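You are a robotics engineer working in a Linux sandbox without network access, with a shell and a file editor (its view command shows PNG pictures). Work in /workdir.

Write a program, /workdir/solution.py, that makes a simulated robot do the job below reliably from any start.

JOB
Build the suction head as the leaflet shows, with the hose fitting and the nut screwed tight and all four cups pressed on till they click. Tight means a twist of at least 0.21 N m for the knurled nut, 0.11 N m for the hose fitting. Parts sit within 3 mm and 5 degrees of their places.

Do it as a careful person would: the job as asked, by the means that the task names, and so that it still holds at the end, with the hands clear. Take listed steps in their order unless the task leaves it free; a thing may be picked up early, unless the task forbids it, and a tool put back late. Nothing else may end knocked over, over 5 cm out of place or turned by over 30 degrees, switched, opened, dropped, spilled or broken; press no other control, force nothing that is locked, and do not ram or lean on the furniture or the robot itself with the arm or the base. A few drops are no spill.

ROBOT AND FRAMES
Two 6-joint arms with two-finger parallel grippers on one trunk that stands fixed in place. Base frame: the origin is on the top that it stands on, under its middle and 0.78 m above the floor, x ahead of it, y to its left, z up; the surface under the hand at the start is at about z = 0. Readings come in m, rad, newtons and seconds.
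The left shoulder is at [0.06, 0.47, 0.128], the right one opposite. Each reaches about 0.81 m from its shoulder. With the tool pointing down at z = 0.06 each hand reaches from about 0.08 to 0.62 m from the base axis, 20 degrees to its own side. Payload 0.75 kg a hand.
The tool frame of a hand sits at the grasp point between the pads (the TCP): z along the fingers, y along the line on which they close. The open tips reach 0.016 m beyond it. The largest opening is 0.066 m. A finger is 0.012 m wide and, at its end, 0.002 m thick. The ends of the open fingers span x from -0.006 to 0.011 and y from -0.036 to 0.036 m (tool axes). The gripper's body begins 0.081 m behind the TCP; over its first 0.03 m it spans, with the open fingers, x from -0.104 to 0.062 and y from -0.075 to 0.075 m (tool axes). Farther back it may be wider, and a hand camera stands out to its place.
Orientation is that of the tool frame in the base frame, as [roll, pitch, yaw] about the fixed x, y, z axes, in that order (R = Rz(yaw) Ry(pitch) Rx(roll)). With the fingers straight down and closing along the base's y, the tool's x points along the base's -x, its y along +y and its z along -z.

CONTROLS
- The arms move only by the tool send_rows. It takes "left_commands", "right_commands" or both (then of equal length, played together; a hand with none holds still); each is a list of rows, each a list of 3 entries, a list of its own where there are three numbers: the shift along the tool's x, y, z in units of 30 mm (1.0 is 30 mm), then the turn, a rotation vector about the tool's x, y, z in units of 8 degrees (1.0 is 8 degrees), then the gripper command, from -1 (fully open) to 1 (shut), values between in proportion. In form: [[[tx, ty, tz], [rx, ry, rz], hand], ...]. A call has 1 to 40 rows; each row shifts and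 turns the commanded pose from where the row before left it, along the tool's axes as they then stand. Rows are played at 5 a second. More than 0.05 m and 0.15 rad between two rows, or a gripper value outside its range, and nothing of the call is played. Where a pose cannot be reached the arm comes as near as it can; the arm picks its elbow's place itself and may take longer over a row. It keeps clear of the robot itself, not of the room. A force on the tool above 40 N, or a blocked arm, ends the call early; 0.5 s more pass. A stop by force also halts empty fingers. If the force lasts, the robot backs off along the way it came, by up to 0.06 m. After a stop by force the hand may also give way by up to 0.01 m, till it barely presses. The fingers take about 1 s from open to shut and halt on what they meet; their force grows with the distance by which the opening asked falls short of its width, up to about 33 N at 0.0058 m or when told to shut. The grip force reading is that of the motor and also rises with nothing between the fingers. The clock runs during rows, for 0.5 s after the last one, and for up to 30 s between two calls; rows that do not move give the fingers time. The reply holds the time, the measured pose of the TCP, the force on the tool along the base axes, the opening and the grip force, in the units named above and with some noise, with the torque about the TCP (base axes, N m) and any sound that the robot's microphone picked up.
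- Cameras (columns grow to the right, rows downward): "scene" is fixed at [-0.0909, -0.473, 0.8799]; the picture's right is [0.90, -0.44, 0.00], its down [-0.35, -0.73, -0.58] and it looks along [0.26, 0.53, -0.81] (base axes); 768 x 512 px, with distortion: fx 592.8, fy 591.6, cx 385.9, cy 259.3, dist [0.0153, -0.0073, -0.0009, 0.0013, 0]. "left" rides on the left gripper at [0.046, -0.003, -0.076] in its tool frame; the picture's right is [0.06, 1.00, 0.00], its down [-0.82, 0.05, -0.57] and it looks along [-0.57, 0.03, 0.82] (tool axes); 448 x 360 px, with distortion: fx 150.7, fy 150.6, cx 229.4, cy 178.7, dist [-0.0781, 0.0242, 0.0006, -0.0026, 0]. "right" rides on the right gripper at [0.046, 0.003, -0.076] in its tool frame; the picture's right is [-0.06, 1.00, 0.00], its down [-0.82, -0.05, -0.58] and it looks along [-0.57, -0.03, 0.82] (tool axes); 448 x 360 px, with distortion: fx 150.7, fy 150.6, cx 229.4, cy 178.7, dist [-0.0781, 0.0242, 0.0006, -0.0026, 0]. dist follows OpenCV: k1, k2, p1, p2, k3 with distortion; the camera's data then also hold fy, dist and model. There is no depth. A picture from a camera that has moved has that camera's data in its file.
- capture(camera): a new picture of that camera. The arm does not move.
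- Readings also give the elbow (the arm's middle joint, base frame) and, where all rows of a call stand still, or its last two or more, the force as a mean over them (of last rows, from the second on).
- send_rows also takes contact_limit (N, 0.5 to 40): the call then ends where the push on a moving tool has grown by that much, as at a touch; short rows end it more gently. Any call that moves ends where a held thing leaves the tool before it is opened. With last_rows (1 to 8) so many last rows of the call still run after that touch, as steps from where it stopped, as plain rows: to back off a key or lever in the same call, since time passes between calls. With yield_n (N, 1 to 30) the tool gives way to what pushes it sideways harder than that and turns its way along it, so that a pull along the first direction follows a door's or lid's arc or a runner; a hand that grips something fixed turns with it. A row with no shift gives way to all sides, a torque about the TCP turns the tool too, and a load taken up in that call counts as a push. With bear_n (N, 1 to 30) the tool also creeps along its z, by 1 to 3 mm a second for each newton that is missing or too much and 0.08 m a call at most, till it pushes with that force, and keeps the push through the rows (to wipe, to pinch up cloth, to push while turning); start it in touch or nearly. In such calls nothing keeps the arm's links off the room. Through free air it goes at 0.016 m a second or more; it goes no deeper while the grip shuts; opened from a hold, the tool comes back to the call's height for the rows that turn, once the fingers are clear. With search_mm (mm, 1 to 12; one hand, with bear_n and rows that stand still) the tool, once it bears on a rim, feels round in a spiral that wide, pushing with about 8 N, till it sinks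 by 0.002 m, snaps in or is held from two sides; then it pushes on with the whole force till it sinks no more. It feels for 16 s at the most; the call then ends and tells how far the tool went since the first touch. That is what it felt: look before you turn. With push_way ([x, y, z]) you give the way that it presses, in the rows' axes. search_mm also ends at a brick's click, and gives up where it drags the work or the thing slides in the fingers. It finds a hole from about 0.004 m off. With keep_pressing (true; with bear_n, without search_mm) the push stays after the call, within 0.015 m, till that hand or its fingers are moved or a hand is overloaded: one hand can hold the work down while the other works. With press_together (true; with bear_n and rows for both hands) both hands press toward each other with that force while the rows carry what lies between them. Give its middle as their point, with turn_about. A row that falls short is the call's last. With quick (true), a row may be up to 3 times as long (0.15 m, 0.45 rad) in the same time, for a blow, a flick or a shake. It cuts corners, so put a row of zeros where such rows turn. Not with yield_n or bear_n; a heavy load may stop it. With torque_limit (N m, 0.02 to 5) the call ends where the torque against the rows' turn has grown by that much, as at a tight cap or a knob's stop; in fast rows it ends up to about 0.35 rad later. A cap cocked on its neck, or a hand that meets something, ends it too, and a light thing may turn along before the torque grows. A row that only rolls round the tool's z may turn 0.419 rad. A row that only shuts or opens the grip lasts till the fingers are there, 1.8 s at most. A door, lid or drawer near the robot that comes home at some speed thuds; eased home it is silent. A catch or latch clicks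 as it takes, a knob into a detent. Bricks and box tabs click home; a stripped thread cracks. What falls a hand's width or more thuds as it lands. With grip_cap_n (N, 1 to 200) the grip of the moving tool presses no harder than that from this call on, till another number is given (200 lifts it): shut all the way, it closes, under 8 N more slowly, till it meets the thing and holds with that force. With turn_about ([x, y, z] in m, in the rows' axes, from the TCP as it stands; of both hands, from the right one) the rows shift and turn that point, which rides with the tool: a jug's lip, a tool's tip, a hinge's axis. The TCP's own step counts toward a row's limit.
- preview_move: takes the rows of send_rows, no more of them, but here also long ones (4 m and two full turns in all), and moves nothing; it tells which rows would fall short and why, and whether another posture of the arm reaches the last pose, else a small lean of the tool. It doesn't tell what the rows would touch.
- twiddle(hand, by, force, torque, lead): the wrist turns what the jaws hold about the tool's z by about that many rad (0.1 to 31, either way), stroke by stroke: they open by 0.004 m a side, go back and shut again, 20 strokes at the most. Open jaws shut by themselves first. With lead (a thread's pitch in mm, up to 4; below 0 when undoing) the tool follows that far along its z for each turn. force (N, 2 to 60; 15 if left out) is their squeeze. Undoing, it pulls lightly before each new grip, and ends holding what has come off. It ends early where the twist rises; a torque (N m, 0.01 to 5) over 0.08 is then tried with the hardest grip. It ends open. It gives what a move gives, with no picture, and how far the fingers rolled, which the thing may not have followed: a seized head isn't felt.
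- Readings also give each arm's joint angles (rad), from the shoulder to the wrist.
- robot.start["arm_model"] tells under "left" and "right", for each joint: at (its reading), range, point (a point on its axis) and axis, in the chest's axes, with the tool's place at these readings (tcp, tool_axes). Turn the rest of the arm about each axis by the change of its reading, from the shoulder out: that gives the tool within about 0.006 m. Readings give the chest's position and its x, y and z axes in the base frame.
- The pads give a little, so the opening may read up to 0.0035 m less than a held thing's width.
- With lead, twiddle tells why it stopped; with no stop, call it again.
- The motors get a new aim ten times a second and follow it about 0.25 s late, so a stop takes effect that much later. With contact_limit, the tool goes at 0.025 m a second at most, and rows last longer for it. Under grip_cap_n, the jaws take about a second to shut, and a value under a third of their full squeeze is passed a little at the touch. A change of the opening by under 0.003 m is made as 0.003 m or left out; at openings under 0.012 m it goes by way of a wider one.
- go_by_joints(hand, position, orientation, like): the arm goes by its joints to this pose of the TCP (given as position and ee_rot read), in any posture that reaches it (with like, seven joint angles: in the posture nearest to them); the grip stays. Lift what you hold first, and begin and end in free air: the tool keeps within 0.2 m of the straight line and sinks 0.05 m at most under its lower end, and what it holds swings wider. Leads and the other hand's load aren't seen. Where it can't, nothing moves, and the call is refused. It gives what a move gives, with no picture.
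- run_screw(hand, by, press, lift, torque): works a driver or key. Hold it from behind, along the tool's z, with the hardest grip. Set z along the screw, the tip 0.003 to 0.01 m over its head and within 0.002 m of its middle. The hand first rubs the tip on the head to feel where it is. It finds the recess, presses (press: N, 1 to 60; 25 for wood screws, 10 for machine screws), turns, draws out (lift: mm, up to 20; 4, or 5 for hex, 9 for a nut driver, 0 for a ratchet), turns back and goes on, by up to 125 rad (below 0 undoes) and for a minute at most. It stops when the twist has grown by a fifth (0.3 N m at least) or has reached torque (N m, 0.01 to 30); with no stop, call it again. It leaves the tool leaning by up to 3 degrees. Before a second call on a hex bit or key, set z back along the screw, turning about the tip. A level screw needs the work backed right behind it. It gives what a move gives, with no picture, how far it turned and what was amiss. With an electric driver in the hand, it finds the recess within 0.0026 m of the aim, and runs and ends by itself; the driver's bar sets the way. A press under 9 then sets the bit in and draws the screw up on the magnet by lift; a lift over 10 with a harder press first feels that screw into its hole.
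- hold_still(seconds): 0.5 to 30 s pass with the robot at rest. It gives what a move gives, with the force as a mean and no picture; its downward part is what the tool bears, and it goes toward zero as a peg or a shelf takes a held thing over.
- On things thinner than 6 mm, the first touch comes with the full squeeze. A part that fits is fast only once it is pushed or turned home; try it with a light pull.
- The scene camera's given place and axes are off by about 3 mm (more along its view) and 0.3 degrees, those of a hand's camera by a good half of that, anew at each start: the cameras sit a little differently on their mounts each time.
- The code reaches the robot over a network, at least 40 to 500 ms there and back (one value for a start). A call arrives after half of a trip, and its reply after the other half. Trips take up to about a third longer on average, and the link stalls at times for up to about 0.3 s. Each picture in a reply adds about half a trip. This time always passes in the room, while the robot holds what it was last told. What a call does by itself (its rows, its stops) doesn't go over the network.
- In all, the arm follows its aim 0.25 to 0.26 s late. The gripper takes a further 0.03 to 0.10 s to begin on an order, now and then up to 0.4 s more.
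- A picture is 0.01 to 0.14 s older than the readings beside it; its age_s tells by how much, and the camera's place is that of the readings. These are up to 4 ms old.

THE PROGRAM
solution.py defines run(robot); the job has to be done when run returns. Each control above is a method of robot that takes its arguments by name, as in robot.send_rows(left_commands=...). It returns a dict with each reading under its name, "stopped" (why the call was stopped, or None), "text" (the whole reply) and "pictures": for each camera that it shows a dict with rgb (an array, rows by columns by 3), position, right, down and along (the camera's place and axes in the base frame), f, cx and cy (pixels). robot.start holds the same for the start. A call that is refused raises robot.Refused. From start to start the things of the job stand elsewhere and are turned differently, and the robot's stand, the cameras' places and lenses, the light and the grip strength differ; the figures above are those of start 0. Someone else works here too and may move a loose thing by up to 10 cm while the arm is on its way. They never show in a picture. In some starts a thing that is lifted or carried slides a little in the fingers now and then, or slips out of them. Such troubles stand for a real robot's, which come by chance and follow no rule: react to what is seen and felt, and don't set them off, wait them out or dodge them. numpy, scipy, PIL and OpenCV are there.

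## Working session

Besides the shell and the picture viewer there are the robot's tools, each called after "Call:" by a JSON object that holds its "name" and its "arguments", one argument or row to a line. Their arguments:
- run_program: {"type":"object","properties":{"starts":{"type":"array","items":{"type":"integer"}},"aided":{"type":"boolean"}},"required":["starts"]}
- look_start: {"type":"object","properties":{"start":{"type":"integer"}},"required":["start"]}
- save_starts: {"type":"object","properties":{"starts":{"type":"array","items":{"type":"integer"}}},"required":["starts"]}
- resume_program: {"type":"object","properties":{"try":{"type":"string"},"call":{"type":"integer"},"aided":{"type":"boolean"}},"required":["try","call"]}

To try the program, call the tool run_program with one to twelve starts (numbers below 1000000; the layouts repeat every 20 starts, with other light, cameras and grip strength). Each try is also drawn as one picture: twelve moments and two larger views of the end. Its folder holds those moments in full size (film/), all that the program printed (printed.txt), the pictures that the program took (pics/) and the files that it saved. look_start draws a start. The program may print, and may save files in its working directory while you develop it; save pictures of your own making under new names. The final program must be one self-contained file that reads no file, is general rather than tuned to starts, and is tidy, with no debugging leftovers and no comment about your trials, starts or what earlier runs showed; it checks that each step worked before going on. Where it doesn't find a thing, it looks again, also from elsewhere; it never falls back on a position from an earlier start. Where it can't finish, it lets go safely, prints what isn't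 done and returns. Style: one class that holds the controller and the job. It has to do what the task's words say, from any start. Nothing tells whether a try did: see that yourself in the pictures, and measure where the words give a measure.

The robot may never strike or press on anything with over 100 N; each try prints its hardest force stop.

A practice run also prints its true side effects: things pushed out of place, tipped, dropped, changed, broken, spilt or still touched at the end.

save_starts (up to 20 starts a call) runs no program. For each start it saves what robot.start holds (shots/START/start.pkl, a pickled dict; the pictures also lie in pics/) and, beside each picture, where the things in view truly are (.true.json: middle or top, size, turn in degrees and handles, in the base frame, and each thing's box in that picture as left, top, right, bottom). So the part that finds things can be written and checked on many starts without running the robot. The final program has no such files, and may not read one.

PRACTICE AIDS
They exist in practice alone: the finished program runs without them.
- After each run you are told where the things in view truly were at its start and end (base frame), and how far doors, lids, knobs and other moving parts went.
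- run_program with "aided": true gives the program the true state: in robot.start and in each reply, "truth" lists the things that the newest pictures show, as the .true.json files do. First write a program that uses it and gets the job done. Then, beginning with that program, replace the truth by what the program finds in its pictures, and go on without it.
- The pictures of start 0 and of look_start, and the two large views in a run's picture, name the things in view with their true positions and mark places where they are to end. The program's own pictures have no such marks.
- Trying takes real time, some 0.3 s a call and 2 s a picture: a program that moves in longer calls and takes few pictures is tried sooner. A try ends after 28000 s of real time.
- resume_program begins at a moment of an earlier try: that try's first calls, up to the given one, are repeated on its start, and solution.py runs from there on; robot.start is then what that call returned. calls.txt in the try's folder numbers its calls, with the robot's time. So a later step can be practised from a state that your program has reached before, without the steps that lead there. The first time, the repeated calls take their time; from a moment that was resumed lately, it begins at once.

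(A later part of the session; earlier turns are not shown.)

```bash
cd /workdir; sed -n 340,391p src/a_head.py; echo -------; sed -n 1,70p src/b_core.py
```

```text
    found = merit.max(1) > 0
    offset = steps[best + 1] + 0.25 * (before - after) / np.minimum(before - 2 * peak + after, -1e-9)
    return np.where(found, offset, 0), peak * found


# ---------------------------------------------------------------- arm kinematics

def forward(arm, q):
    """Tool pose, joint axes and points on them, for joint angles (also for many at once)."""
    R1 = turns(2, q[..., 0])
    R3 = R1 @ turns(1, q[..., 1] + q[..., 2])
    R4 = R3 @ turns(2, q[..., 3])
    R = R4 @ turns(1, q[..., 4]) @ turns(2, q[..., 5])
    elbow = arm.shoulder + (R1 @ turns(1, q[..., 1] + arm.bend))[..., 2] * arm.lengths[0]
    wrist = elbow + R3[..., 2] * arm.lengths[1]
    T = np.zeros(q.shape[:-1] + (4, 4))
    T[..., :3, :3], T[..., :3, 3], T[..., 3, 3] = R, wrist + R[..., 2] * arm.lengths[2], 1
    axes = np.stack([R1[..., 2], R1[..., 1], R1[..., 1], R3[..., 2], R4[..., 1], R[..., 2]], -2)
    shoulder = arm.shoulder + 0 * elbow
    return T, axes, np.stack([shoulder, shoulder, elbow, wrist, wrist, wrist], -2)


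def inverse(arm, T):
    """Joint angles with the elbow up and the wrist bent down; not a number where out of reach."""
    upper, fore, hand = arm.lengths
    w = T[..., :3, 3] - hand * T[..., :3, 2] - arm.shoulder
    span = np.where(norm(w) < upper + fore, norm(w), np.nan)
    q1 = np.arctan2(w[..., 1], w[..., 0])
    lean = np.arctan2(norm(w[..., :2]), w[..., 2])
    q2 = lean - np.arccos(np.clip((upper ** 2 + span ** 2 - fore ** 2) / (2 * upper * span), -1, 1)) - arm.bend
    q23 = lean + np.arccos(np.clip((fore ** 2 + span ** 2 - upper ** 2) / (2 * fore * span), -1, 1))
    R = np.swapaxes(turns(2, q1) @ turns(1, q23), -1, -2) @ T[..., :3, :3]
    return np.stack([q1, q2, q23 - q2, np.arctan2(R[..., 1, 2], R[..., 0, 2]), np.arccos(np.clip(R[..., 2, 2], -1, 1)),
                     np.arctan2(R[..., 2, 1], -R[..., 2, 0])], -1)


def gravity(arm, q):
    """Rough torques of the arm's own weight about its joints."""
    T, axes, points = forward(arm, q)
    masses = ((1, 0.8, 0.35 * points[1] + 0.65 * points[2]), (2, 0.32, 0.67 * points[2] + 0.33 * points[3]),
              (3, 0.41, 0.17 * points[2] + 0.83 * points[3]), (5, 0.77, apply(T, np.array([-10, 0, -100]) * MM)))
    torque = np.zeros(6)
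    for last, mass, centre in masses:
        lever = centre - points[:last + 1]
        torque[:last + 1] += 9.81 * mass * (axes[:last + 1, 1] * lever[:, 0] - axes[:last + 1, 0] * lever[:, 1])
    return torque


def joint_errors(arm, q):
    """The matrix that takes an arm's error terms (offsets, sag, slack) to errors of its joints."""
    torque = gravity(arm, q)
    return np.hstack([np.eye(6), np.diag(torque)[:, 1:5], np.diag(np.tanh(torque / 0.03))[:, 3:]])
-------


# Colours, from the logarithms of red to green, of brightness and of blue to green, each beside the board's wood.
LIKENESS = dict(
    board=lambda red, light, blue: ramp(light, -0.5, -0.25) * ramp(abs(blue), 0.09, 0.04),
    block=lambda red, light, blue: ramp(light, -0.45, -0.1) * ramp(blue, 0.05, 0.15) * ramp(abs(red + 0.1), 0.4, 0.25),
    gasket=lambda red, light, blue: ramp(red, 0.25, 0.6) * ramp(blue, -0.55, -0.35),
    plate=lambda red, light, blue: ramp(red, -0.4, -0.8) * ramp(blue, 0.35, 0.55),
    stem=lambda red, light, blue: ramp(blue - 0.15 * light, -0.12, -0.6) * ramp(red + 0.2 * blue, 0.15, 0.05),
    cup=lambda red, light, blue: ramp(red, -0.25, -0.7) * ramp(blue, 0.5, 0.35),
    nut=lambda red, light, blue: ramp(light - cv2.blur(light, (61, 61)), -0.3, -0.7) * ramp(abs(red + 0.1), 0.45, 0.3),
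    fitting=lambda red, light, blue: ramp(red + 0.2 * blue + 0.05 * light, 0.1, 0.3))
WOOD, WOOD_ON_TABLE = np.float32([0.1, -0.55, -0.2]), np.float32([0.065, 0.55, -0.09])
ARM_ERRORS = np.r_[0.012, 0.015, 0.02, 0.035, 0.035, 0.035, 0.003, 0.005, 0.015, 0.015, 0.003, 0.003, 0.003]
ARM_DRIFT = spread(0.15, 0.6)
DESCENT = np.r_[0, 0, 0, -4 * MM * EZ]
SOFTNESS = np.array([0, 2.7, 1.75, 0, 0, 0]) * 1e-3
FRICTION, STRAIGHT_WRIST, RESERVE = 3.5, 0.3, np.array([0, 0, 0, 0.2, 0, 0.3])
SURVEY = ((0.19, 0.26, 0.17, 0, 0), (0.30, 0.24, 0.17, -15, 10), (0.26, 0.06, 0.16, -35, 10), (0.19, 0.05, 0.15, -10, -5),
          (0.24, 0.17, 0.12, -90, 15))
PAD, FINGERTIP = np.array([3, 0, 12]) * MM, np.array([5, 0, 18.3]) * MM
NO_TILT, SLIGHT_TILTS = np.zeros(1), np.arange(-20, 21, 5) * DEG
TILTS, ALL_TILTS = np.arange(-60, 61, 5) * DEG, np.arange(-180, 180, 10) * DEG
NOWHERE = pose(p=-EZ)


def handling(height, gaps, opening, squeeze, seat=0, entry=0, slack=3.5, start=0, pitch=0, twist=0, weight=0):
    """How a kind of thing is held and mounted (mm, N, N m).

    Its seat is a height on the block. It meets the block at entry above that, its thread catches at start, and it may
    be let go at slack above where it comes to rest.
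    """
    return Record(height=height * MM, gaps=np.array(gaps) * MM, opening=opening * MM, squeeze=squeeze, seat=seat * MM,
                  entry=entry * MM, slack=slack * MM, start=start * MM, pitch=pitch * MM, twist=twist, weight=weight)


KINDS = dict(
    block=handling(-22, (51, 59), 66, 200, weight=6),
    fitting=handling(17, (18, 27), 40, 200, -7.5, 7.5, 2, start=4.5, pitch=1.5, twist=0.19),
    gasket=handling(-2, (42, 49), 56, 14, 0, 29),
    stem=handling(33, (6, 12), 28, 200, -13, 16, 8),
    plate=handling(-1, (40, 47), 54, 200, 8, 35),
    nut=handling(12, (25, 32), 44, 200, 16, 13, 3, start=7, pitch=1.25, twist=0.32),
    cup=handling(16, (14, 32), 44, 15, 34, 9, 4.5))
AROUND = np.vstack([np.zeros(3), np.eye(3), -np.eye(3)]) * 15 * MM


def tint(image, sigma=0.6):
    logs = np.log(blur(image, sigma) + 0.03)
    return logs - logs[..., 1:2] * np.float32([1, 0, 1])


def likeness(image, wood, kind):
    """For each pixel, from 0 to 1, how much its colour is that of a kind of thing."""
    return LIKENESS[kind](*np.moveaxis(tint(image) - wood, 2, 0)).astype(np.float32)


class SuctionHeadJob:
    """The controller and the job. A step that fails raises RuntimeError and is tried again."""

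    def __init__(self, robot):
        self.robot = robot
        self.x, self.P = np.zeros(0), np.zeros((0, 0))
        self.things = []
        self.arms = [self.make_arm(name) for name in ('left', 'right')]
        self.scene = self.make_camera('scene', None, np.eye(4), spread(0.35, 3.5))
        self.add('trunk', None, np.eye(4))
        for arm in self.arms:
            self.add('foot', None, pose(p=arm.shoulder * [1, 1, 0]))
        self.sounds, self.target, self.bad_poses = [], NOWHERE, []
```

```bash
cd /workdir; cat src/c_find.py src/c_parts.py
```

```text
    # ------------------------------------------------------------ finding the large things

    def take_white(self, view):
        """Takes the colour of the board's wood, beside which all other colours are judged."""
        if self.board.lost:
            view.camera.wood = np.median(tint(view.image)[view.clear], 0) + WOOD_ON_TABLE
        else:
            xs, ys = np.meshgrid(np.linspace(-0.12, 0.12, 12), np.linspace(-0.32, 0.32, 30))
            points = apply(self.where(self.board), np.c_[xs.ravel(), ys.ravel(), np.full(xs.size, self.board_top)])
            points = points[self.visible(view, self.board, points)]
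            if len(points) > 25:
                pixels = project(view.lens, apply(inv(self.where(view.camera)), points))
                view.camera.wood = np.median(tint(sample(view.image, pixels[None]), 0.1)[0], 0)
        view.wood = view.camera.wood

    def rectangles(self, view, size, height, colour, yaws):
        """The best places (x, y, yaw) of a level rectangle, by its edges and by what it holds."""
        cell, count, middle = 4 * MM, 300, np.array([0.3, 0.0])
        axis = (np.arange(count) - count / 2) * cell
        points = np.stack([*np.meshgrid(axis + middle[0], axis + middle[1]), np.full((count, count), height)], -1)
        local = apply(inv(self.where(view.camera)), points)
        pixels = np.where(local[..., 2:] > 0, project(view.lens, local), -9)
        top = sample(blur(np.sqrt(view.image), 0.8), pixels)
        known = sample(view.clear.astype(np.float32), pixels)
        inner = (sample(colour, pixels) - 0.35) * known
        known = cv2.erode(known, np.ones((3, 3)))
        long, wide = np.round(np.array(size) / cell / 2).astype(int)
        found = []
        for yaw in yaws:
            M = cv2.getRotationMatrix2D((count / 2, count / 2), yaw / DEG, 1)
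            colours, holds, valid = (cv2.warpAffine(a, M, (count, count)) for a in (top, inner, known))
            gx, gy = (cv2.transform(cv2.Sobel(colours, -1, a, 1 - a) ** 2, np.ones((1, 3))) for a in (1, 0))
            ends = cv2.blur(cv2.dilate(valid * gx / (gx + 3 * gy + 0.04), np.ones((1, 2))), (2, 2 * wide))
            sides = cv2.blur(cv2.dilate(valid * gy / (gy + 3 * gx + 0.04), np.ones((2, 1))), (2 * long, 2))
            score = (np.roll(ends, long, 1) + np.roll(ends, -long, 1)) / 6 + cv2.blur(holds, (2 * long, 2 * wide))
            score += (np.roll(sides, wide, 0) + np.roll(sides, -wide, 0)) / 3
            _, best, _, at = cv2.minMaxLoc(score)
            found.append((best, *(middle + (cv2.invertAffineTransform(M) @ [*at, 1] - count / 2) * cell), yaw))
        places = []
        for _, x, y, yaw in sorted(found, reverse=True):
            if all(norm(np.array([x - a, y - b])) > 0.02 or abs(np.sin(yaw - c)) > 0.12 for a, b, c in places):
                places.append((x, y, yaw))
        return places[:3]

    def hole_contrast(self, view, thing):
        """How much more the picture changes at the thing's holes than beside them."""
        holes = np.array([(x, 0, 0) for x in BORES + (PORT,)]) * MM
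        spots = np.vstack([ring(0, 0, 0, r, 8)[:, :3] for r in (2, 4.5)])
        T, back = self.where(thing), inv(self.where(view.camera))
        grey = [sample(view.image, project(view.lens, apply(back @ T, holes[:, None] + spots + side * 14 * MM * EY))).mean(2)
                for side in (-1, 0, 1)]
        plain = (grey[0] + grey[2]).mean(1, keepdims=True) / 2
        contrast = np.minimum(abs(grey[1] - plain).mean(1) / (plain[:, 0] + 0.02), 0.3) / 0.3
        return (contrast * self.visible(view, thing, apply(T, holes))).mean()

    def find_slab(self, view, thing, heights, sigma):
        """Searches a picture for the board, block, gasket or plate. Gives the share of its edges that match."""
        form = dict(board=BOARD, block=BLOCK, gasket=GASKET, plate=PLATE)[thing.kind]
        size, centre = np.ptp(form, axis=1) * MM, np.array([np.mean(form[0]), 0, form[2][1]]) * MM
        self.take_white(view)
        masked = self.covered(view, inv(self.where(view.camera)), [self.backdrop])
        colour = likeness(view.image, view.wood, thing.kind) * ~masked
        yaws = np.arange(-8, 9) * DEG if thing is self.board else np.arange(0, 180, 3) * DEG
        before, best = (self.x.copy(), self.P.copy(), thing.parent, thing.base, thing.lost), None
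        parent = None if thing is self.board else self.board
        for height in heights:
            for x, y, yaw in self.rectangles(view, size[:2], height, colour, yaws):
                for half_turn in (0, np.pi) if thing is self.block else (0,):
                    T = pose(rot(EZ * (yaw + half_turn)), [x, y, height]) @ pose(p=-centre)
                    self.x, self.P = before[0].copy(), before[1].copy()
                    self.put(thing, parent, inv(self.where(parent)) @ T, sigma)
                    (count, share), = self.fit(view, [thing])
                    merit = share * np.sqrt(count / len(thing.shape.edges))
                    if thing is self.block:
                        merit += 0.3 * self.hole_contrast(view, thing)
                        merit -= 0.3 * (self.block_ready and T[:3, 0] @ thing.misses[-1][:3, 0] < 0)
                    if best is None or merit > best[0]:
                        best = merit, (self.x, self.P, thing.parent, thing.base, False)
        self.x, self.P, thing.parent, thing.base, thing.lost = best[1] if best[0] > 0.3 else before
        return best[0]

    def covered(self, view, back, things, grow=0):
        """The mask of things in a picture; back takes the base frame to the camera's."""
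        hulls = [apply(back @ self.where(thing), piece.points) for thing in things for piece in thing.shape.pieces]
        return silhouette(view, hulls, grow)

    # ------------------------------------------------------------ finding the small parts

    def patches(self, views, kind, point, ignore=()):
        """The surroundings of a point in those views that show it, the nearest first."""
        result = []
        for view in views:
            C = self.where(self.board) @ view.eye
            local = apply(inv(C), point)
            pixel = project(view.lens, local)
            half = int(12 + 70 * MM * view.lens.fx / max(local[2], 0.05))
            low = np.maximum(np.round(pixel).astype(int) - half, 0)
            crop = np.s_[low[1]:low[1] + 2 * half, low[0]:low[0] + 2 * half]
            if local[2] > 0.04 and within(view.clear, pixel + [[0, 0], [-6, 0], [6, 0], [0, -6]]).any():
                image, clear = view.image[crop], view.clear[crop]
                lens = Record(**{**vars(view.lens), 'cx': view.lens.cx - low[0], 'cy': view.lens.cy - low[1]})
                others = [(t.shape, inv(self.where(t))) for t in self.things if t not in ignore]
                others = [(form, back) for form, back in others
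                          if hides(form, apply(back, C[:3, 3]), apply(back, point + AROUND), 4 * MM).any()]
                result.append(Record(back=inv(C), eye=C[:3, 3], lens=lens, clear=clear, others=others, image=image,
                                     scale=view.lens.fx / norm(local), fields={},
                                     field=edge_field(image, likeness(image, view.wood, kind)) * clear[..., None]))
        return sorted(result, key=lambda patch: -patch.scale)[:5]

    @staticmethod
    def evidence(patch, form, T, poses, sigma):
        """How many pixels of edge a patch shows where a part would have them, for poses near T; and of how many."""
        points, normals, side = outline(form, apply(inv(T), patch.eye))
        world = apply(T, points)
        pixels = project(patch.lens, apply(patch.back, world))
        seen = within(patch.clear, pixels)
        for other, back in patch.others:
            seen &= ~hides(other, apply(back, patch.eye), apply(back, world), -0.5 * MM)
        if not seen.any():
            return np.zeros(len(poses)), 0
        points, normals, side, pixels = points[seen], normals[seen], side[seen], pixels[seen]
        tangents = np.cross(unit(apply(inv(T), patch.eye) - points), normals)
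        along = (project(patch.lens, apply(patch.back @ T, points + 0.1 * MM * tangents)) - pixels) * 25
        nx, ny = (unit(along)[:, ::-1] * [-1, 1]).T
        weights = norm(along)[:, None] * np.c_[nx * nx - ny * ny, 2 * nx * ny, side * nx, side * ny]
        if sigma not in patch.fields:
            patch.fields[sigma] = blur(patch.field, sigma) if sigma else patch.field
        found = sample(patch.fields[sigma], project(patch.lens, apply(patch.back @ poses, points)))
        return np.einsum('npc,pc->n', found, weights), norm(along) @ (1 + abs(side))

    def match(self, patches, form, T, sigma, rounds, ignore=None):
        """Searches round a pose for the one that fits best; sigma is given in the part's own axes.

        Unless ignore is None the part has to rest on something. Gives the evidence, its share and the pose.
        """
        chance = np.random.default_rng(0)
        middle = form.middle
        root = sigma if sigma.ndim > 1 else np.diag(sigma)
        mean, cover, best = np.zeros(6), np.eye(6), T
        for width in rounds + (None,):
            tries = chance.multivariate_normal(mean, cover, 160) if width is not None else mean[None]
            steps = tries @ root.T
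            poses = np.tile(np.eye(4), (len(tries), 1, 1))
            poses[:, :3, :3] = Rotation.from_rotvec(steps[:, :3]).as_matrix() @ T[:3, :3]
            poses[:, :3, 3] = apply(T, middle) + steps[:, 3:] - poses[:, :3, :3] @ middle
            found = [self.evidence(patch, form, best, poses, width and round(width * MM * patch.scale, 1)) for patch in patches]
            total = sum(f[1] for f in found) + 1e-9
            merit = sum(f[0] for f in found) - 0.003 * total * (tries ** 2).sum(1)
            if ignore is not None:
                merit -= 0.015 * total * np.maximum(abs(self.clearance(poses, form.skin, ignore)) / MM - 1, 0)
            if width is None:
                return merit[0] - 0.15 * total, merit[0] / total, poses[0]
            elite = tries[np.argsort(-merit)[:16]]
            mean, cover = elite[:8].mean(0), 0.15 * cover + np.cov(elite.T) + 0.01 ** 2 * np.eye(6)
            step = root @ mean
            best = moved(T @ pose(p=middle), step) @ pose(p=-middle)

    def fit_part(self, views, kind, point, ignore, guess=None, reach=5.0):
        """The pose of a part whose colour is seen at a point, out of all ways in which it can stand or lie."""
        form = SHAPES[kind]
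        patches = self.patches(views, kind, point, ignore)
        middle = form.coloured.middle
        starts = [] if guess is None else [guess]
        for tilt in form.rests:
            for yaw in range(0, 360, 30) if tilt % 180 else (0, 30) if kind == 'fitting' else (0,):
                T = pose(rot(EZ * yaw * DEG) @ rot(EY * tilt * DEG))
                starts.append(self.dropped(form, shifted(T, point - apply(T, middle)), ignore))
        tries = []
        for T in starts:
            upright = abs(T[2, 2]) > 0.9999
            sigma = spread([0, 0, 10] if upright else 10, [reach, reach, 3])
            tries.append((self.match(patches[:3], form, T, sigma, (3, 2), ignore), upright))
        results = []
        for (_, _, T), upright in sorted(tries, key=lambda t: -t[0][0] * (1 + t[1]))[:4]:
            if upright:
                T, sigma = self.dropped(form, T, ignore), spread([0, 0, 10], [2, 2, 0])
            else:
                sigma = spread(7, 3)
            merit, share, T = self.match(patches, form, T, sigma, (2, 1.5, 1, 0, 0, 0), ignore)
            results.append((merit * (1.12 if upright else 1), share, T))
        return max(results, key=lambda result: result[0])

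    def dropped(self, form, T, ignore):
        """A pose raised or lowered till the part rests on what is under it."""
        poses = np.array([shifted(T, EZ * (z - apply(T, form.skin)[:, 2].min())) for z in np.arange(0, 0.08, MM)])
        points = form.skin * [0.3, 0.3, 1] if abs(T[2, 2]) > 0.9999 else form.skin
        return poses[np.argmax(self.clearance(poses, points, ignore) > -0.3 * MM)]

    def spots(self, views, kind, known):
        """Places where the views agree on the colour of a kind of part, apart from the known things."""
        axes = np.arange(0.0, 0.62, 4 * MM), np.arange(-0.56, 0.56, 4 * MM)
        heights = (0.012, 0.022, 0.034, 0.05)
        grid = np.stack(np.meshgrid(*axes, heights), -1).reshape(len(axes[1]), -1, 3)
        found, count = 0, 1.0
        for view in views:
            back = inv(self.where(self.board) @ view.eye)
            local = apply(back, grid)
            pixels = np.where(local[..., 2:] > 0.03, project(view.lens, local), -9)
            masked = self.covered(view, back, known, 2) | self.covered(view, back, [self.gasket] * (kind == 'fitting'), 4)
            valid = (view.clear & ~masked).astype(np.float32)
            colour = likeness(view.image, view.wood, kind) * valid
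            found += sample(blur(cv2.dilate(colour, np.ones((3, 3))), 1), pixels)
            count += sample(valid, pixels)
        volume = blur((found / count).reshape(len(axes[1]), len(axes[0]), -1), 0.8 if kind == 'fitting' else 1.5)
        volume -= 2 * blur(volume, 8) * (kind == 'nut')
        best = volume.max(2)
        rows, columns = np.nonzero((best == cv2.dilate(best, np.ones((9, 9)))) & (best > 0.04))
        order = np.argsort(-best[rows, columns])
        cells, result = np.stack(np.meshgrid(*axes), -1), []
        for r, c in zip(rows[order][:12], columns[order][:12]):
            level = volume[r, c].argmax()
            labels = cv2.connectedComponents((volume[..., level] > 0.4 * best[r, c]).view(np.uint8))[1]
            blob = (labels == labels[r, c]) & (norm(cells - cells[r, c]) < 1.1 * SHAPES[kind].high[2])
            result.append((np.r_[np.average(cells[blob], 0, best[blob]), heights[level]], best[r, c]))
        return result
```

```bash
cd /workdir; cat src/d_move.py src/e_look.py
```

```text
    # ------------------------------------------------------------ moving

    def reading_for(self, arm, T):
        """The pose that the arm reads when its tool truly is at T."""
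        goal = T
        for _ in range(3):
            q = inverse(arm, goal)
            if np.isnan(q).any():
                raise RuntimeError(f'a pose is out of reach of the {arm.name} arm')
            goal = moved(goal, step_to(T, self.true_tool(arm, q, goal)))
        return goal

    @staticmethod
    def load(arm):
        return 0 if arm.held is None else arm.held.how.weight

    def command_for(self, arm, q, push=0.0):
        """The pose to command for the soft arm to come to rest at joint angles, pushing down with a force."""
        T, axes, points = forward(arm, q)
        torque = gravity(arm, q) + (push - self.load(arm)) * np.cross(axes, T[:3, 3] - points) @ EZ
        return forward(arm, q - SOFTNESS * torque)[0]

    def sync(self, arm):
        """Sets the commanded pose to where the arm is, after a call that left it unknown."""
        T = self.command_for(arm, arm.q)
        self.read(self.robot.go_by_joints(
            hand=arm.name, position=T[:3, 3].tolist(), orientation=Rotation.from_matrix(T[:3, :3]).as_euler('xyz').tolist(),
            like=np.insert(arm.q * arm.signs, 2, 0).tolist()))
        arm.command, arm.synced = T, True

    def rebase(self, arm):
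        arm.command, arm.synced = arm.base, False

    def send(self, arm, commands, **options):
        """Plays commanded poses as rows. Gives the last reply."""
        rows = []
        for goal in commands:
            step = step_to(goal, arm.command)
            rolls = norm(np.cross(step[:3], arm.command[:3, 2])) < 1e-8
            parts = 1 + int(max(norm(step[:3]) / (0.415 if rolls else 0.145), norm(step[3:]) / 0.048))
            for _ in range(parts):
                R = arm.command[:3, :3]
                rows.append([(step[3:] @ R / parts / 0.03).tolist(), (step[:3] @ R / parts / (8 * DEG)).round(7).tolist(),
                             float(np.clip(1 - 2 * arm.asked / OPEN, -1, 1))])
                arm.command = moved(arm.command, step / parts)
        for first in range(0, len(rows), 40):
            reply = self.read(self.robot.send_rows(**{arm.name + '_commands': rows[first:first + 40]}, **options))
            reply['cut'] = bool(reply['stopped']) or any('out of reach' in key for key in reply)
            if reply['cut'] or 'bear_n' in options:
                self.rebase(arm)
                break
        if arm.held is not None and arm.gap < arm.held.how.gaps[0] - 2 * MM:
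            thing, arm.held = arm.held, None
            self.lose(thing)
            raise RuntimeError(f'the {thing.kind} slipped out of the fingers')
        return reply

    def nudge(self, arm, step, rows=5, **options):
        """Turns and shifts the commanded pose evenly, along the base's axes."""
        start = arm.command
        return self.send(arm, [moved(start, step * min(k / rows, 1)) for k in range(1, rows + 2)], **options)

    def glide(self, arm, T, rows=5, **options):
        """Moves the tool straight to a true pose."""
        q = inverse(arm, self.reading_for(arm, T))
        return self.nudge(arm, step_to(moved(self.command_for(arm, q), arm.offset), arm.command), rows, **options)

    def push(self, arm, force, rows=5):
        """Pushes down with about that force on what the tool touches."""
        return self.nudge(arm, step_to(moved(self.command_for(arm, arm.q, force), arm.offset), arm.command), rows)

    def roll(self, arm, turn, pace, sink=0.0, **options):
        """Turns the tool about its own axis, by pace radians a row, after a step along that axis."""
        angles = np.linspace(0, turn, 2 + int(abs(turn) / pace))
        return self.send(arm, [arm.command @ pose(rot(EZ * a), EZ * sink) for a in angles], **options)

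    def approach(self, arm, goal, heights):
        """Comes down to heights (mm) over the pose that goal() gives; each stage makes up for the last one's error."""
        for height in heights:
            T = shifted(goal(), EZ * height * MM)
            reply = self.glide(arm, T)
            if reply['cut'] or reply[arm.name + '_force'][2] > 6 + FRICTION / norm((T[:3, 3] - arm.shoulder)[:2]):
                raise RuntimeError(f'the {arm.name} hand met something')
            self.correct(arm, step_to(T, self.where(arm)))
        return step_to(T, self.where(arm))

    @staticmethod
    def correct(arm, error):
        arm.offset = np.clip(arm.offset + 0.6 * error, -spread(2, 16), spread(2, 16))

    def ease(self, arm):
        """Takes back most of the command's lead, so that the hand doesn't creep on."""
        arm.offset = 0.4 * arm.offset
        self.push(arm, 0, 1)

    def shake(self, arm, T, force, radius):
        """Circles round a true pose while pushing down; that frees the joints and finds a hole."""
        centre = moved(self.command_for(arm, inverse(arm, self.reading_for(arm, T)), force), arm.offset)
        radii = radius * np.minimum(np.sin(np.linspace(0, np.pi, 20)) * 3, 1)
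        self.send(arm, [shifted(centre, r * rot(EZ * k * 0.75)[0]) for k, r in enumerate(radii)])

    def rise(self, arm, height):
        return self.nudge(arm, np.r_[0, 0, 0, EZ * (height + (8 + 3 * self.load(arm)) * MM)], 5 + self.load(arm))

    def clearance(self, poses, points, ignore=(), radii=0.0):
        """For each pose, how far the points that ride on it stay from the table and from all things."""
        world = apply(poses, points)
        result = (world[..., 2] - radii).min(-1) if self.board not in ignore else np.ones(len(poses))
        for thing in self.things:
            if thing not in ignore and not any(arm.held in (thing, thing.parent) for arm in self.arms if arm.held):
                T = self.where(thing)
                near = distance(thing.shape, apply(inv(T), poses[:, :3, 3]), 0) < norm(points).max() + 0.06
                if near.any():
                    gaps = distance(thing.shape, apply(inv(T), world[near]), 0.02 + np.max(radii)) - radii
                    result[near] = np.minimum(result[near], gaps.min(-1))
        return result

    def hand_clearance(self, poses, gap, ignore=()):
        points = hand_points(gap)
        wrist = np.outer([-165, -200], EZ) * MM
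        radii = np.r_[np.where(points[:, 2] < -0.08, 3 * MM, 0), 0.04, 0.04]
        return self.clearance(poses, np.vstack([points, wrist]), ignore, radii)

    def comfort(self, arm, poses):
        """Joint angles of poses, and how far inside the arm's range they are, in radians."""
        q = inverse(arm, poses)
        margins = np.concatenate([q - arm.limits[:, 0] - RESERVE, arm.limits[:, 1] - RESERVE - q,
                                  q[..., 4:5] - STRAIGHT_WRIST, q[..., 2:3] - arm.bend - 0.3], -1)
        return q, np.nan_to_num(margins.min(-1), nan=-1)

    def doubt(self, poses):
        """How near tool poses are to those at which something went wrong."""
        return sum(np.exp(-(norm(poses[..., :3, 3] - T[:3, 3]) / 0.06) ** 2
                          - ((poses[..., :3, :3] - T[:3, :3]) ** 2).sum((-1, -2)) / 0.6) for T in self.bad_poses)

    def route(self, arm, goal, offsets):
        """Joint angles on a way to a read pose: straight out by an offset, on by the joints, and straight in."""
        pace = 0.5 if self.load(arm) else 1
        out, back = (inverse(arm, np.array([shifted(T, offset * k)
                                            for k in np.linspace(0, 1, 2 + int(norm(offset) / 0.022 / pace))]))
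                     for T, offset in zip((arm.base, goal), offsets))
        ends = np.vstack([out[1:], back])
        if not ((ends > arm.limits[:, 0]) & (ends < arm.limits[:, 1])).all():
            return None
        fine = np.linspace(out[-1], back[-1], 200)
        poses = forward(arm, fine)[0]
        turn = norm(np.diff(poses[:, :3, :3], axis=0).reshape(-1, 9)) / np.sqrt(2)
        rows = np.r_[0, np.cumsum(np.maximum(norm(np.diff(poses[:, :3, 3], axis=0)) / 0.04, turn / 0.13))] / pace
        middle = fine[np.searchsorted(rows, np.linspace(0, rows[-1], int(rows[-1]) + 2)[1:-1])]
        path = np.vstack([arm.q, out[1:], middle, back[::-1]])
        path = path[np.r_[abs(np.diff(path, axis=0)).max(1) > 1e-6, True]]
        return path if abs(np.diff(path, axis=0)).max(initial=0) < 1.5 else None

    def spare_room(self, arm, path):
        """By how much the hand and its load keep more room on a way than they need; less will do near its ends."""
        dense = np.vstack([np.linspace(a, b, 3, endpoint=False) for a, b in zip(path, path[1:])] + [path[-1:]])
        poses = forward(arm, dense)[0] @ inv(arm.base) @ self.where(arm)
        room, points = self.hand_clearance(poses, max(arm.gap, arm.asked)), np.zeros((1, 3))
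        if arm.held is not None:
            points = apply(self.between(arm, arm.held), arm.held.shape.skin)
            room = np.minimum(room, self.clearance(poses, points))
        track = apply(poses, points)
        from_ends = np.minimum(*(norm(track - end).max(1) for end in track[[0, -1]]))
        needed = np.minimum((18 + 3 * self.load(arm)) * MM, min(room[0], room[-1]) - 3 * MM + 0.3 * from_ends)
        return (room - needed).min()

    def best_route(self, arm, goal):
        """A way over what stands between the hand and a read pose; failing that, one of many ways round it."""
        ends = np.array([arm.base[:3, 3], goal[:3, 3]])
        over = [np.maximum(height - ends[:, 2:], 0) * EZ + inward * unit((arm.shoulder - ends) * [1, 0.5, 0])
                for height, inward in ((0, 0), (0.08, 0), (0.12, 0), (0.16, 0.04), (0.2, 0.1), (0.24, 0.18))]
        around = np.random.default_rng(len(self.bad_poses)).uniform([-0.05, -0.1, 0], [0.15, 0.1, 0.14], (80, 2, 3))
        best = -0.01, None
        for k, offsets in enumerate(over + list(around)):
            path = self.route(arm, goal, offsets)
            spare = -1 if path is None else self.spare_room(arm, path)
            if spare > best[0]:
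                best = spare, path
            if best[0] >= (0 if k < len(over) - 1 else -4 * MM):
                break
        if best[1] is None:
            raise RuntimeError(f'no free way for the {arm.name} arm')
        self.note('route', k, best[0] * 1000) if k > 4 else None
        return best[1]

    def travel(self, arm, T):
        """Moves through free air to a true pose. Under a heavy load the joints' friction may stop it on the way."""
        self.target = T
        for _ in range(5 if self.load(arm) else 1):
            if not arm.synced:
                self.sync(arm)
            path = self.best_route(arm, self.reading_for(arm, T))
            arm.offset, arm.parked = DESCENT, False
            if not self.send(arm, [self.command_for(arm, q) for q in [*path[1:], path[-1]]])['cut']:
                return
        raise RuntimeError(f'the {arm.name} arm was stopped on its way')

    def park(self, arm):
        if not arm.parked:
            self.travel(arm, pose(rot(-np.sign(arm.shoulder[1]) * 0.3 * EZ) @ DOWN, arm.shoulder + [0.2, 0, 0.11]))
            arm.parked = True

    def make_way(self, arm):
        self.park(self.arms[arm is self.arms[0]])

    def set_jaws(self, arm, gap, **options):
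        """Opens or shuts the fingers while the arm stands still. Gives the opening that they reach."""
        arm.asked = gap
        self.send(arm, [arm.command] * 2, **options)
        return arm.gap

    # ------------------------------------------------------------ looking

    def observe(self, camera, view=None):
        """Takes a picture and fits the large things to it, leaving out those that it doesn't show in their places."""
        view = view or self.snap(camera)
        arm = camera.parent
        if arm is not None and arm.held is None and camera.checks < 3:
            before = self.x.copy(), self.P
            (_, share), = self.fit(Record(**{**vars(view), 'clear': view.free, 'maps': {}}), [arm.fingers])
            if share > 0.7:
                camera.checks += 1
            else:
                self.x, self.P = before
        things = [thing for thing in self.slabs if not thing.lost]
        view.scores = dict.fromkeys(self.slabs, (0, 0.0))
        while things:
            before = self.x.copy(), self.P
            scores = self.fit(view, things)
            view.scores.update(zip(things, scores))
            misfit = [(0.55 - share) * min(count, 60) for count, share in scores]
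            if max(misfit) <= 0:
                break
            self.x, self.P = before
            things.pop(np.argmax(misfit))
        view.eye = self.between(self.board, camera)
        self.take_white(view)
        view.maps = {}
        self.note('   seen', *[f'{t.kind} {count}:{share:.2f}' for t, (count, share) in view.scores.items()])
        return view

    def check(self, arm, *things):
        """Takes a picture, and fails where it shows that one of the things is not where it should be."""
        view = self.observe(arm.camera)
        for thing in things:
            if thing in self.parts:
                size, share, _ = self.shown([view], thing, spread(1, 1.2))
                there = size < 60 or share > 0.15
            else:
                there = self.confirm(view, thing)
            if not there:
                if thing.seat is not None and not thing.fast:
                    thing.aim, thing.seat = thing.seat, None
                raise RuntimeError(f'the {thing.kind} is not where it was')
        return view

    def shown(self, views, part, sigma):
        """The length of a part's edges in pictures, the share of them that is seen, and the pose that fits."""
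        patches = self.patches(views, part.kind, self.colour_spot(part), [part])
        _, share, T = self.match(patches, part.shape, self.where(part), sigma, (1.5, 1, 0, 0))
        size = sum(self.evidence(patch, part.shape, T, T[None], 0)[1] for patch in patches)
        self.note('   shows', part.kind, round(size), round(share, 2), step_to(T, self.where(part))[3:] * 1000)
        return size, share, T

    def confirm(self, view, thing):
        """Whether a picture allows that a large thing is at its place, or near it."""
        def pooled(scores):
            counts, shares = np.transpose(scores)
            return counts.sum(), counts @ shares / max(counts.sum(), 1)

        group = [slab for slab in self.slabs if slab is thing or slab.parent is thing is self.block]
        count, share = pooled([view.scores[slab] for slab in group])
        if count < 40 or share > 0.5:
            return True
        before = self.x.copy(), self.P.copy()
        self.loosen(thing, spread(3, [6, 6, 3]) if thing.parent in self.arms else spread([0.5, 0.5, 3], [6, 6, 0.5]))
        count, share = pooled(self.fit(view, group))
        self.note('   refit', thing.kind, count, share)
        if share < 0.65:
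            self.x, self.P = before
        return share >= 0.65 or thing is self.board

    def viewpoint(self, arm, point, side, ignore):
        """The best tool pose for a close look at a point; side sets the camera off to one side."""
        yaw, tilt, span = (a.ravel() for a in np.meshgrid(np.arange(-180, 180, 15) * DEG, np.arange(-10, 41, 10) * DEG,
                                                           [0.125, 0.15, 0.18, 0.23]))
        poses = np.tile(np.eye(4), (len(yaw), 1, 1))
        R = poses[:, :3, :3] = turns(2, yaw) @ DOWN @ turns(1, -tilt)
        eyes = point - span[:, None] * (R @ unit(np.array([-0.1, side, 1])))
        poses[:, :3, 3] = eyes - R @ arm.camera.base[:3, 3]
        q, comfort = self.comfort(arm, poses)
        merit = np.minimum(comfort, 0.25) - 4 * span - 0.3 * abs(tilt) - 0.15 * abs(q - arm.q).max(1) - self.doubt(poses)
        for thing in self.things:
            if thing not in ignore:
                back = inv(self.where(thing))
                merit -= 0.5 * hides(thing.shape, apply(back, point), apply(back, eyes), 3 * MM)
        for k in np.argsort(-np.where(comfort > 0.1, merit, -9))[:150]:
            if comfort[k] > 0.1 and self.hand_clearance(poses[k:k + 1], OPEN)[0] > 0.015:
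                return poses[k]
        raise RuntimeError('a place cannot be looked at')

    def nearest_arm(self, thing):
        return min(self.arms, key=lambda arm: norm(arm.shoulder - self.where(thing)[:3, 3]))

    def close_looks(self, arm, point, ignore):
        views = []
        self.make_way(arm)
        arm.asked = OPEN
        for side in (-0.35, 0.35):
            self.travel(arm, self.viewpoint(arm, point, side, ignore))
            views.append(self.observe(arm.camera))
        return views

    def survey(self, attempt):
        """Pictures of the whole work area from all cameras; each attempt takes them from other places."""
        for arm in self.arms:
            arm.asked = OPEN
            self.park(arm)
        views = [self.overview()]
        middle = 0 if self.board.lost else self.where(self.board)[1, 3]
        for arm in self.arms:
            side = np.sign(arm.shoulder[1])
            for x, y, z, yaw, tilt in SURVEY:
                T = pose(rot(EZ * side * (yaw - 30 * (attempt % 3)) * DEG) @ DOWN @ rot(-EY * tilt * DEG),
                         [x, side * (y + 0.05 * (attempt % 2)) + middle, z + 0.015 * (attempt % 3)])
                if self.comfort(arm, T)[1] > 0.06 and self.hand_clearance(T[None], OPEN)[0] > 0.01:
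                    self.travel(arm, T)
                    views.append(self.observe(arm.camera, self.seek_slabs(self.snap(arm.camera))))
            self.park(arm)
        return views

    def overview(self):
        return self.observe(self.scene, self.seek_slabs(self.snap(self.scene)))

    def seek_slabs(self, view):
        """Searches a picture for the large things that are lost."""
        for thing, heights, sigma in ((self.board, [6], spread([0.05, 0.05, 1], [6, 6, 0.1])),
                                      (self.gasket, [17], spread([0.1, 0.1, 2], [6, 6, 0.2])),
                                      (self.plate, [22], spread([0.1, 0.1, 2], [6, 6, 0.2])),
                                      (self.block, [37], spread([3, 3, 2], [6, 6, 3]))):
            if thing.lost and (thing is self.board or not self.board.lost):
                if thing.misses and thing in (self.gasket, self.plate):
                    heights, sigma = np.array([6, 14, 30]) + thing.shape.high[2] / MM, spread([5, 5, 3], 6)
                merit = self.find_slab(view, thing, np.array(heights) * MM, sigma)
                self.note('seek', thing.kind, view.camera.name, merit, self.where(thing)[:3, 3] * 1000)
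                if thing is not self.board:
                    self.loosen(thing, spread(0.3, 1.0))
        return view

    def search(self, views, kind):
        """Looks in pictures for the lost parts of a kind; places where they proved not to be come last."""
        def trust(point):
            return 0.3 ** sum(norm(point - T[:3, 3]) < 0.03 for part in lost for T in part.misses)

        lost = [part for part in self.parts if part.kind == kind and part.lost]
        known = [t for t in self.things if t.kind in ('backdrop', 'trunk', 'foot') or t in self.parts and not t.lost]
        spots = self.spots(views, kind, known + self.slabs[1:] * (kind == 'nut')) if lost else []
        found = []
        for point, strength in sorted(spots, key=lambda spot: -spot[1] * trust(spot[0]))[:len(lost) + 3]:
            merit, share, T = self.fit_part(views, kind, point, lost)
            self.note('spot', kind, point * 1000, round(strength, 2), round(merit), round(share, 2), round(angle(T[:3, 2], EZ) / DEG))
            if share * strength ** 0.3 > (0.06 if kind == 'fitting' else 0.1):
                found.append((share * strength ** 0.5 * trust(point), T))
        for _, T in sorted(found, key=lambda item: -item[0]):
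            taken = [part for part in self.parts if not part.lost
                     and distance(part.shape, apply(inv(self.where(part)) @ T, SHAPES[kind].skin)).min() < -2 * MM]
            if lost and not taken:
                part = lost.pop()
                part.parent, part.base, part.lost = self.board, inv(self.where(self.board)) @ T, False

    def colour_spot(self, part):
        return apply(self.where(part), part.shape.coloured.middle)

    def inspect(self, thing):
        """Takes two close looks at a loose thing and corrects its pose. Tells whether it is there."""
        arm = self.nearest_arm(thing)
        if thing in self.slabs:
            self.loosen(thing, spread([0.3, 0.3, 1], [2, 2, 0.3]))
            views = self.close_looks(arm, self.where(thing)[:3, 3], [thing])
            return self.confirm(views[-1], thing) and max(view.scores[thing][0] for view in views) > 30
        views = self.close_looks(arm, self.colour_spot(thing), [thing])
        merit, share, T = self.fit_part(views, thing.kind, self.colour_spot(thing), [thing], self.where(thing))
        self.note('inspect', thing.kind, round(merit), round(share, 2), T[:3, 3] * 1000, step_to(T, self.where(thing))[3:] * 1000, round(angle(T[:3, 2], EZ) / DEG))
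        thing.base = inv(self.where(thing.parent)) @ T
        return share > 0.21

    def locate(self, thing):
        """Makes sure of where a loose thing is; if it is not there, searches for it from more and more places."""
        for attempt in range(11):
            if not thing.lost:
                if self.inspect(thing):
                    return
                self.lose(thing)
            if attempt % 2 == 0:
                views = self.survey(attempt // 2)
            if thing in self.parts:
                self.search(views, thing.kind)
        raise RuntimeError(f'the {thing.kind} was not found')

    def note(self, *words):
        pass
```

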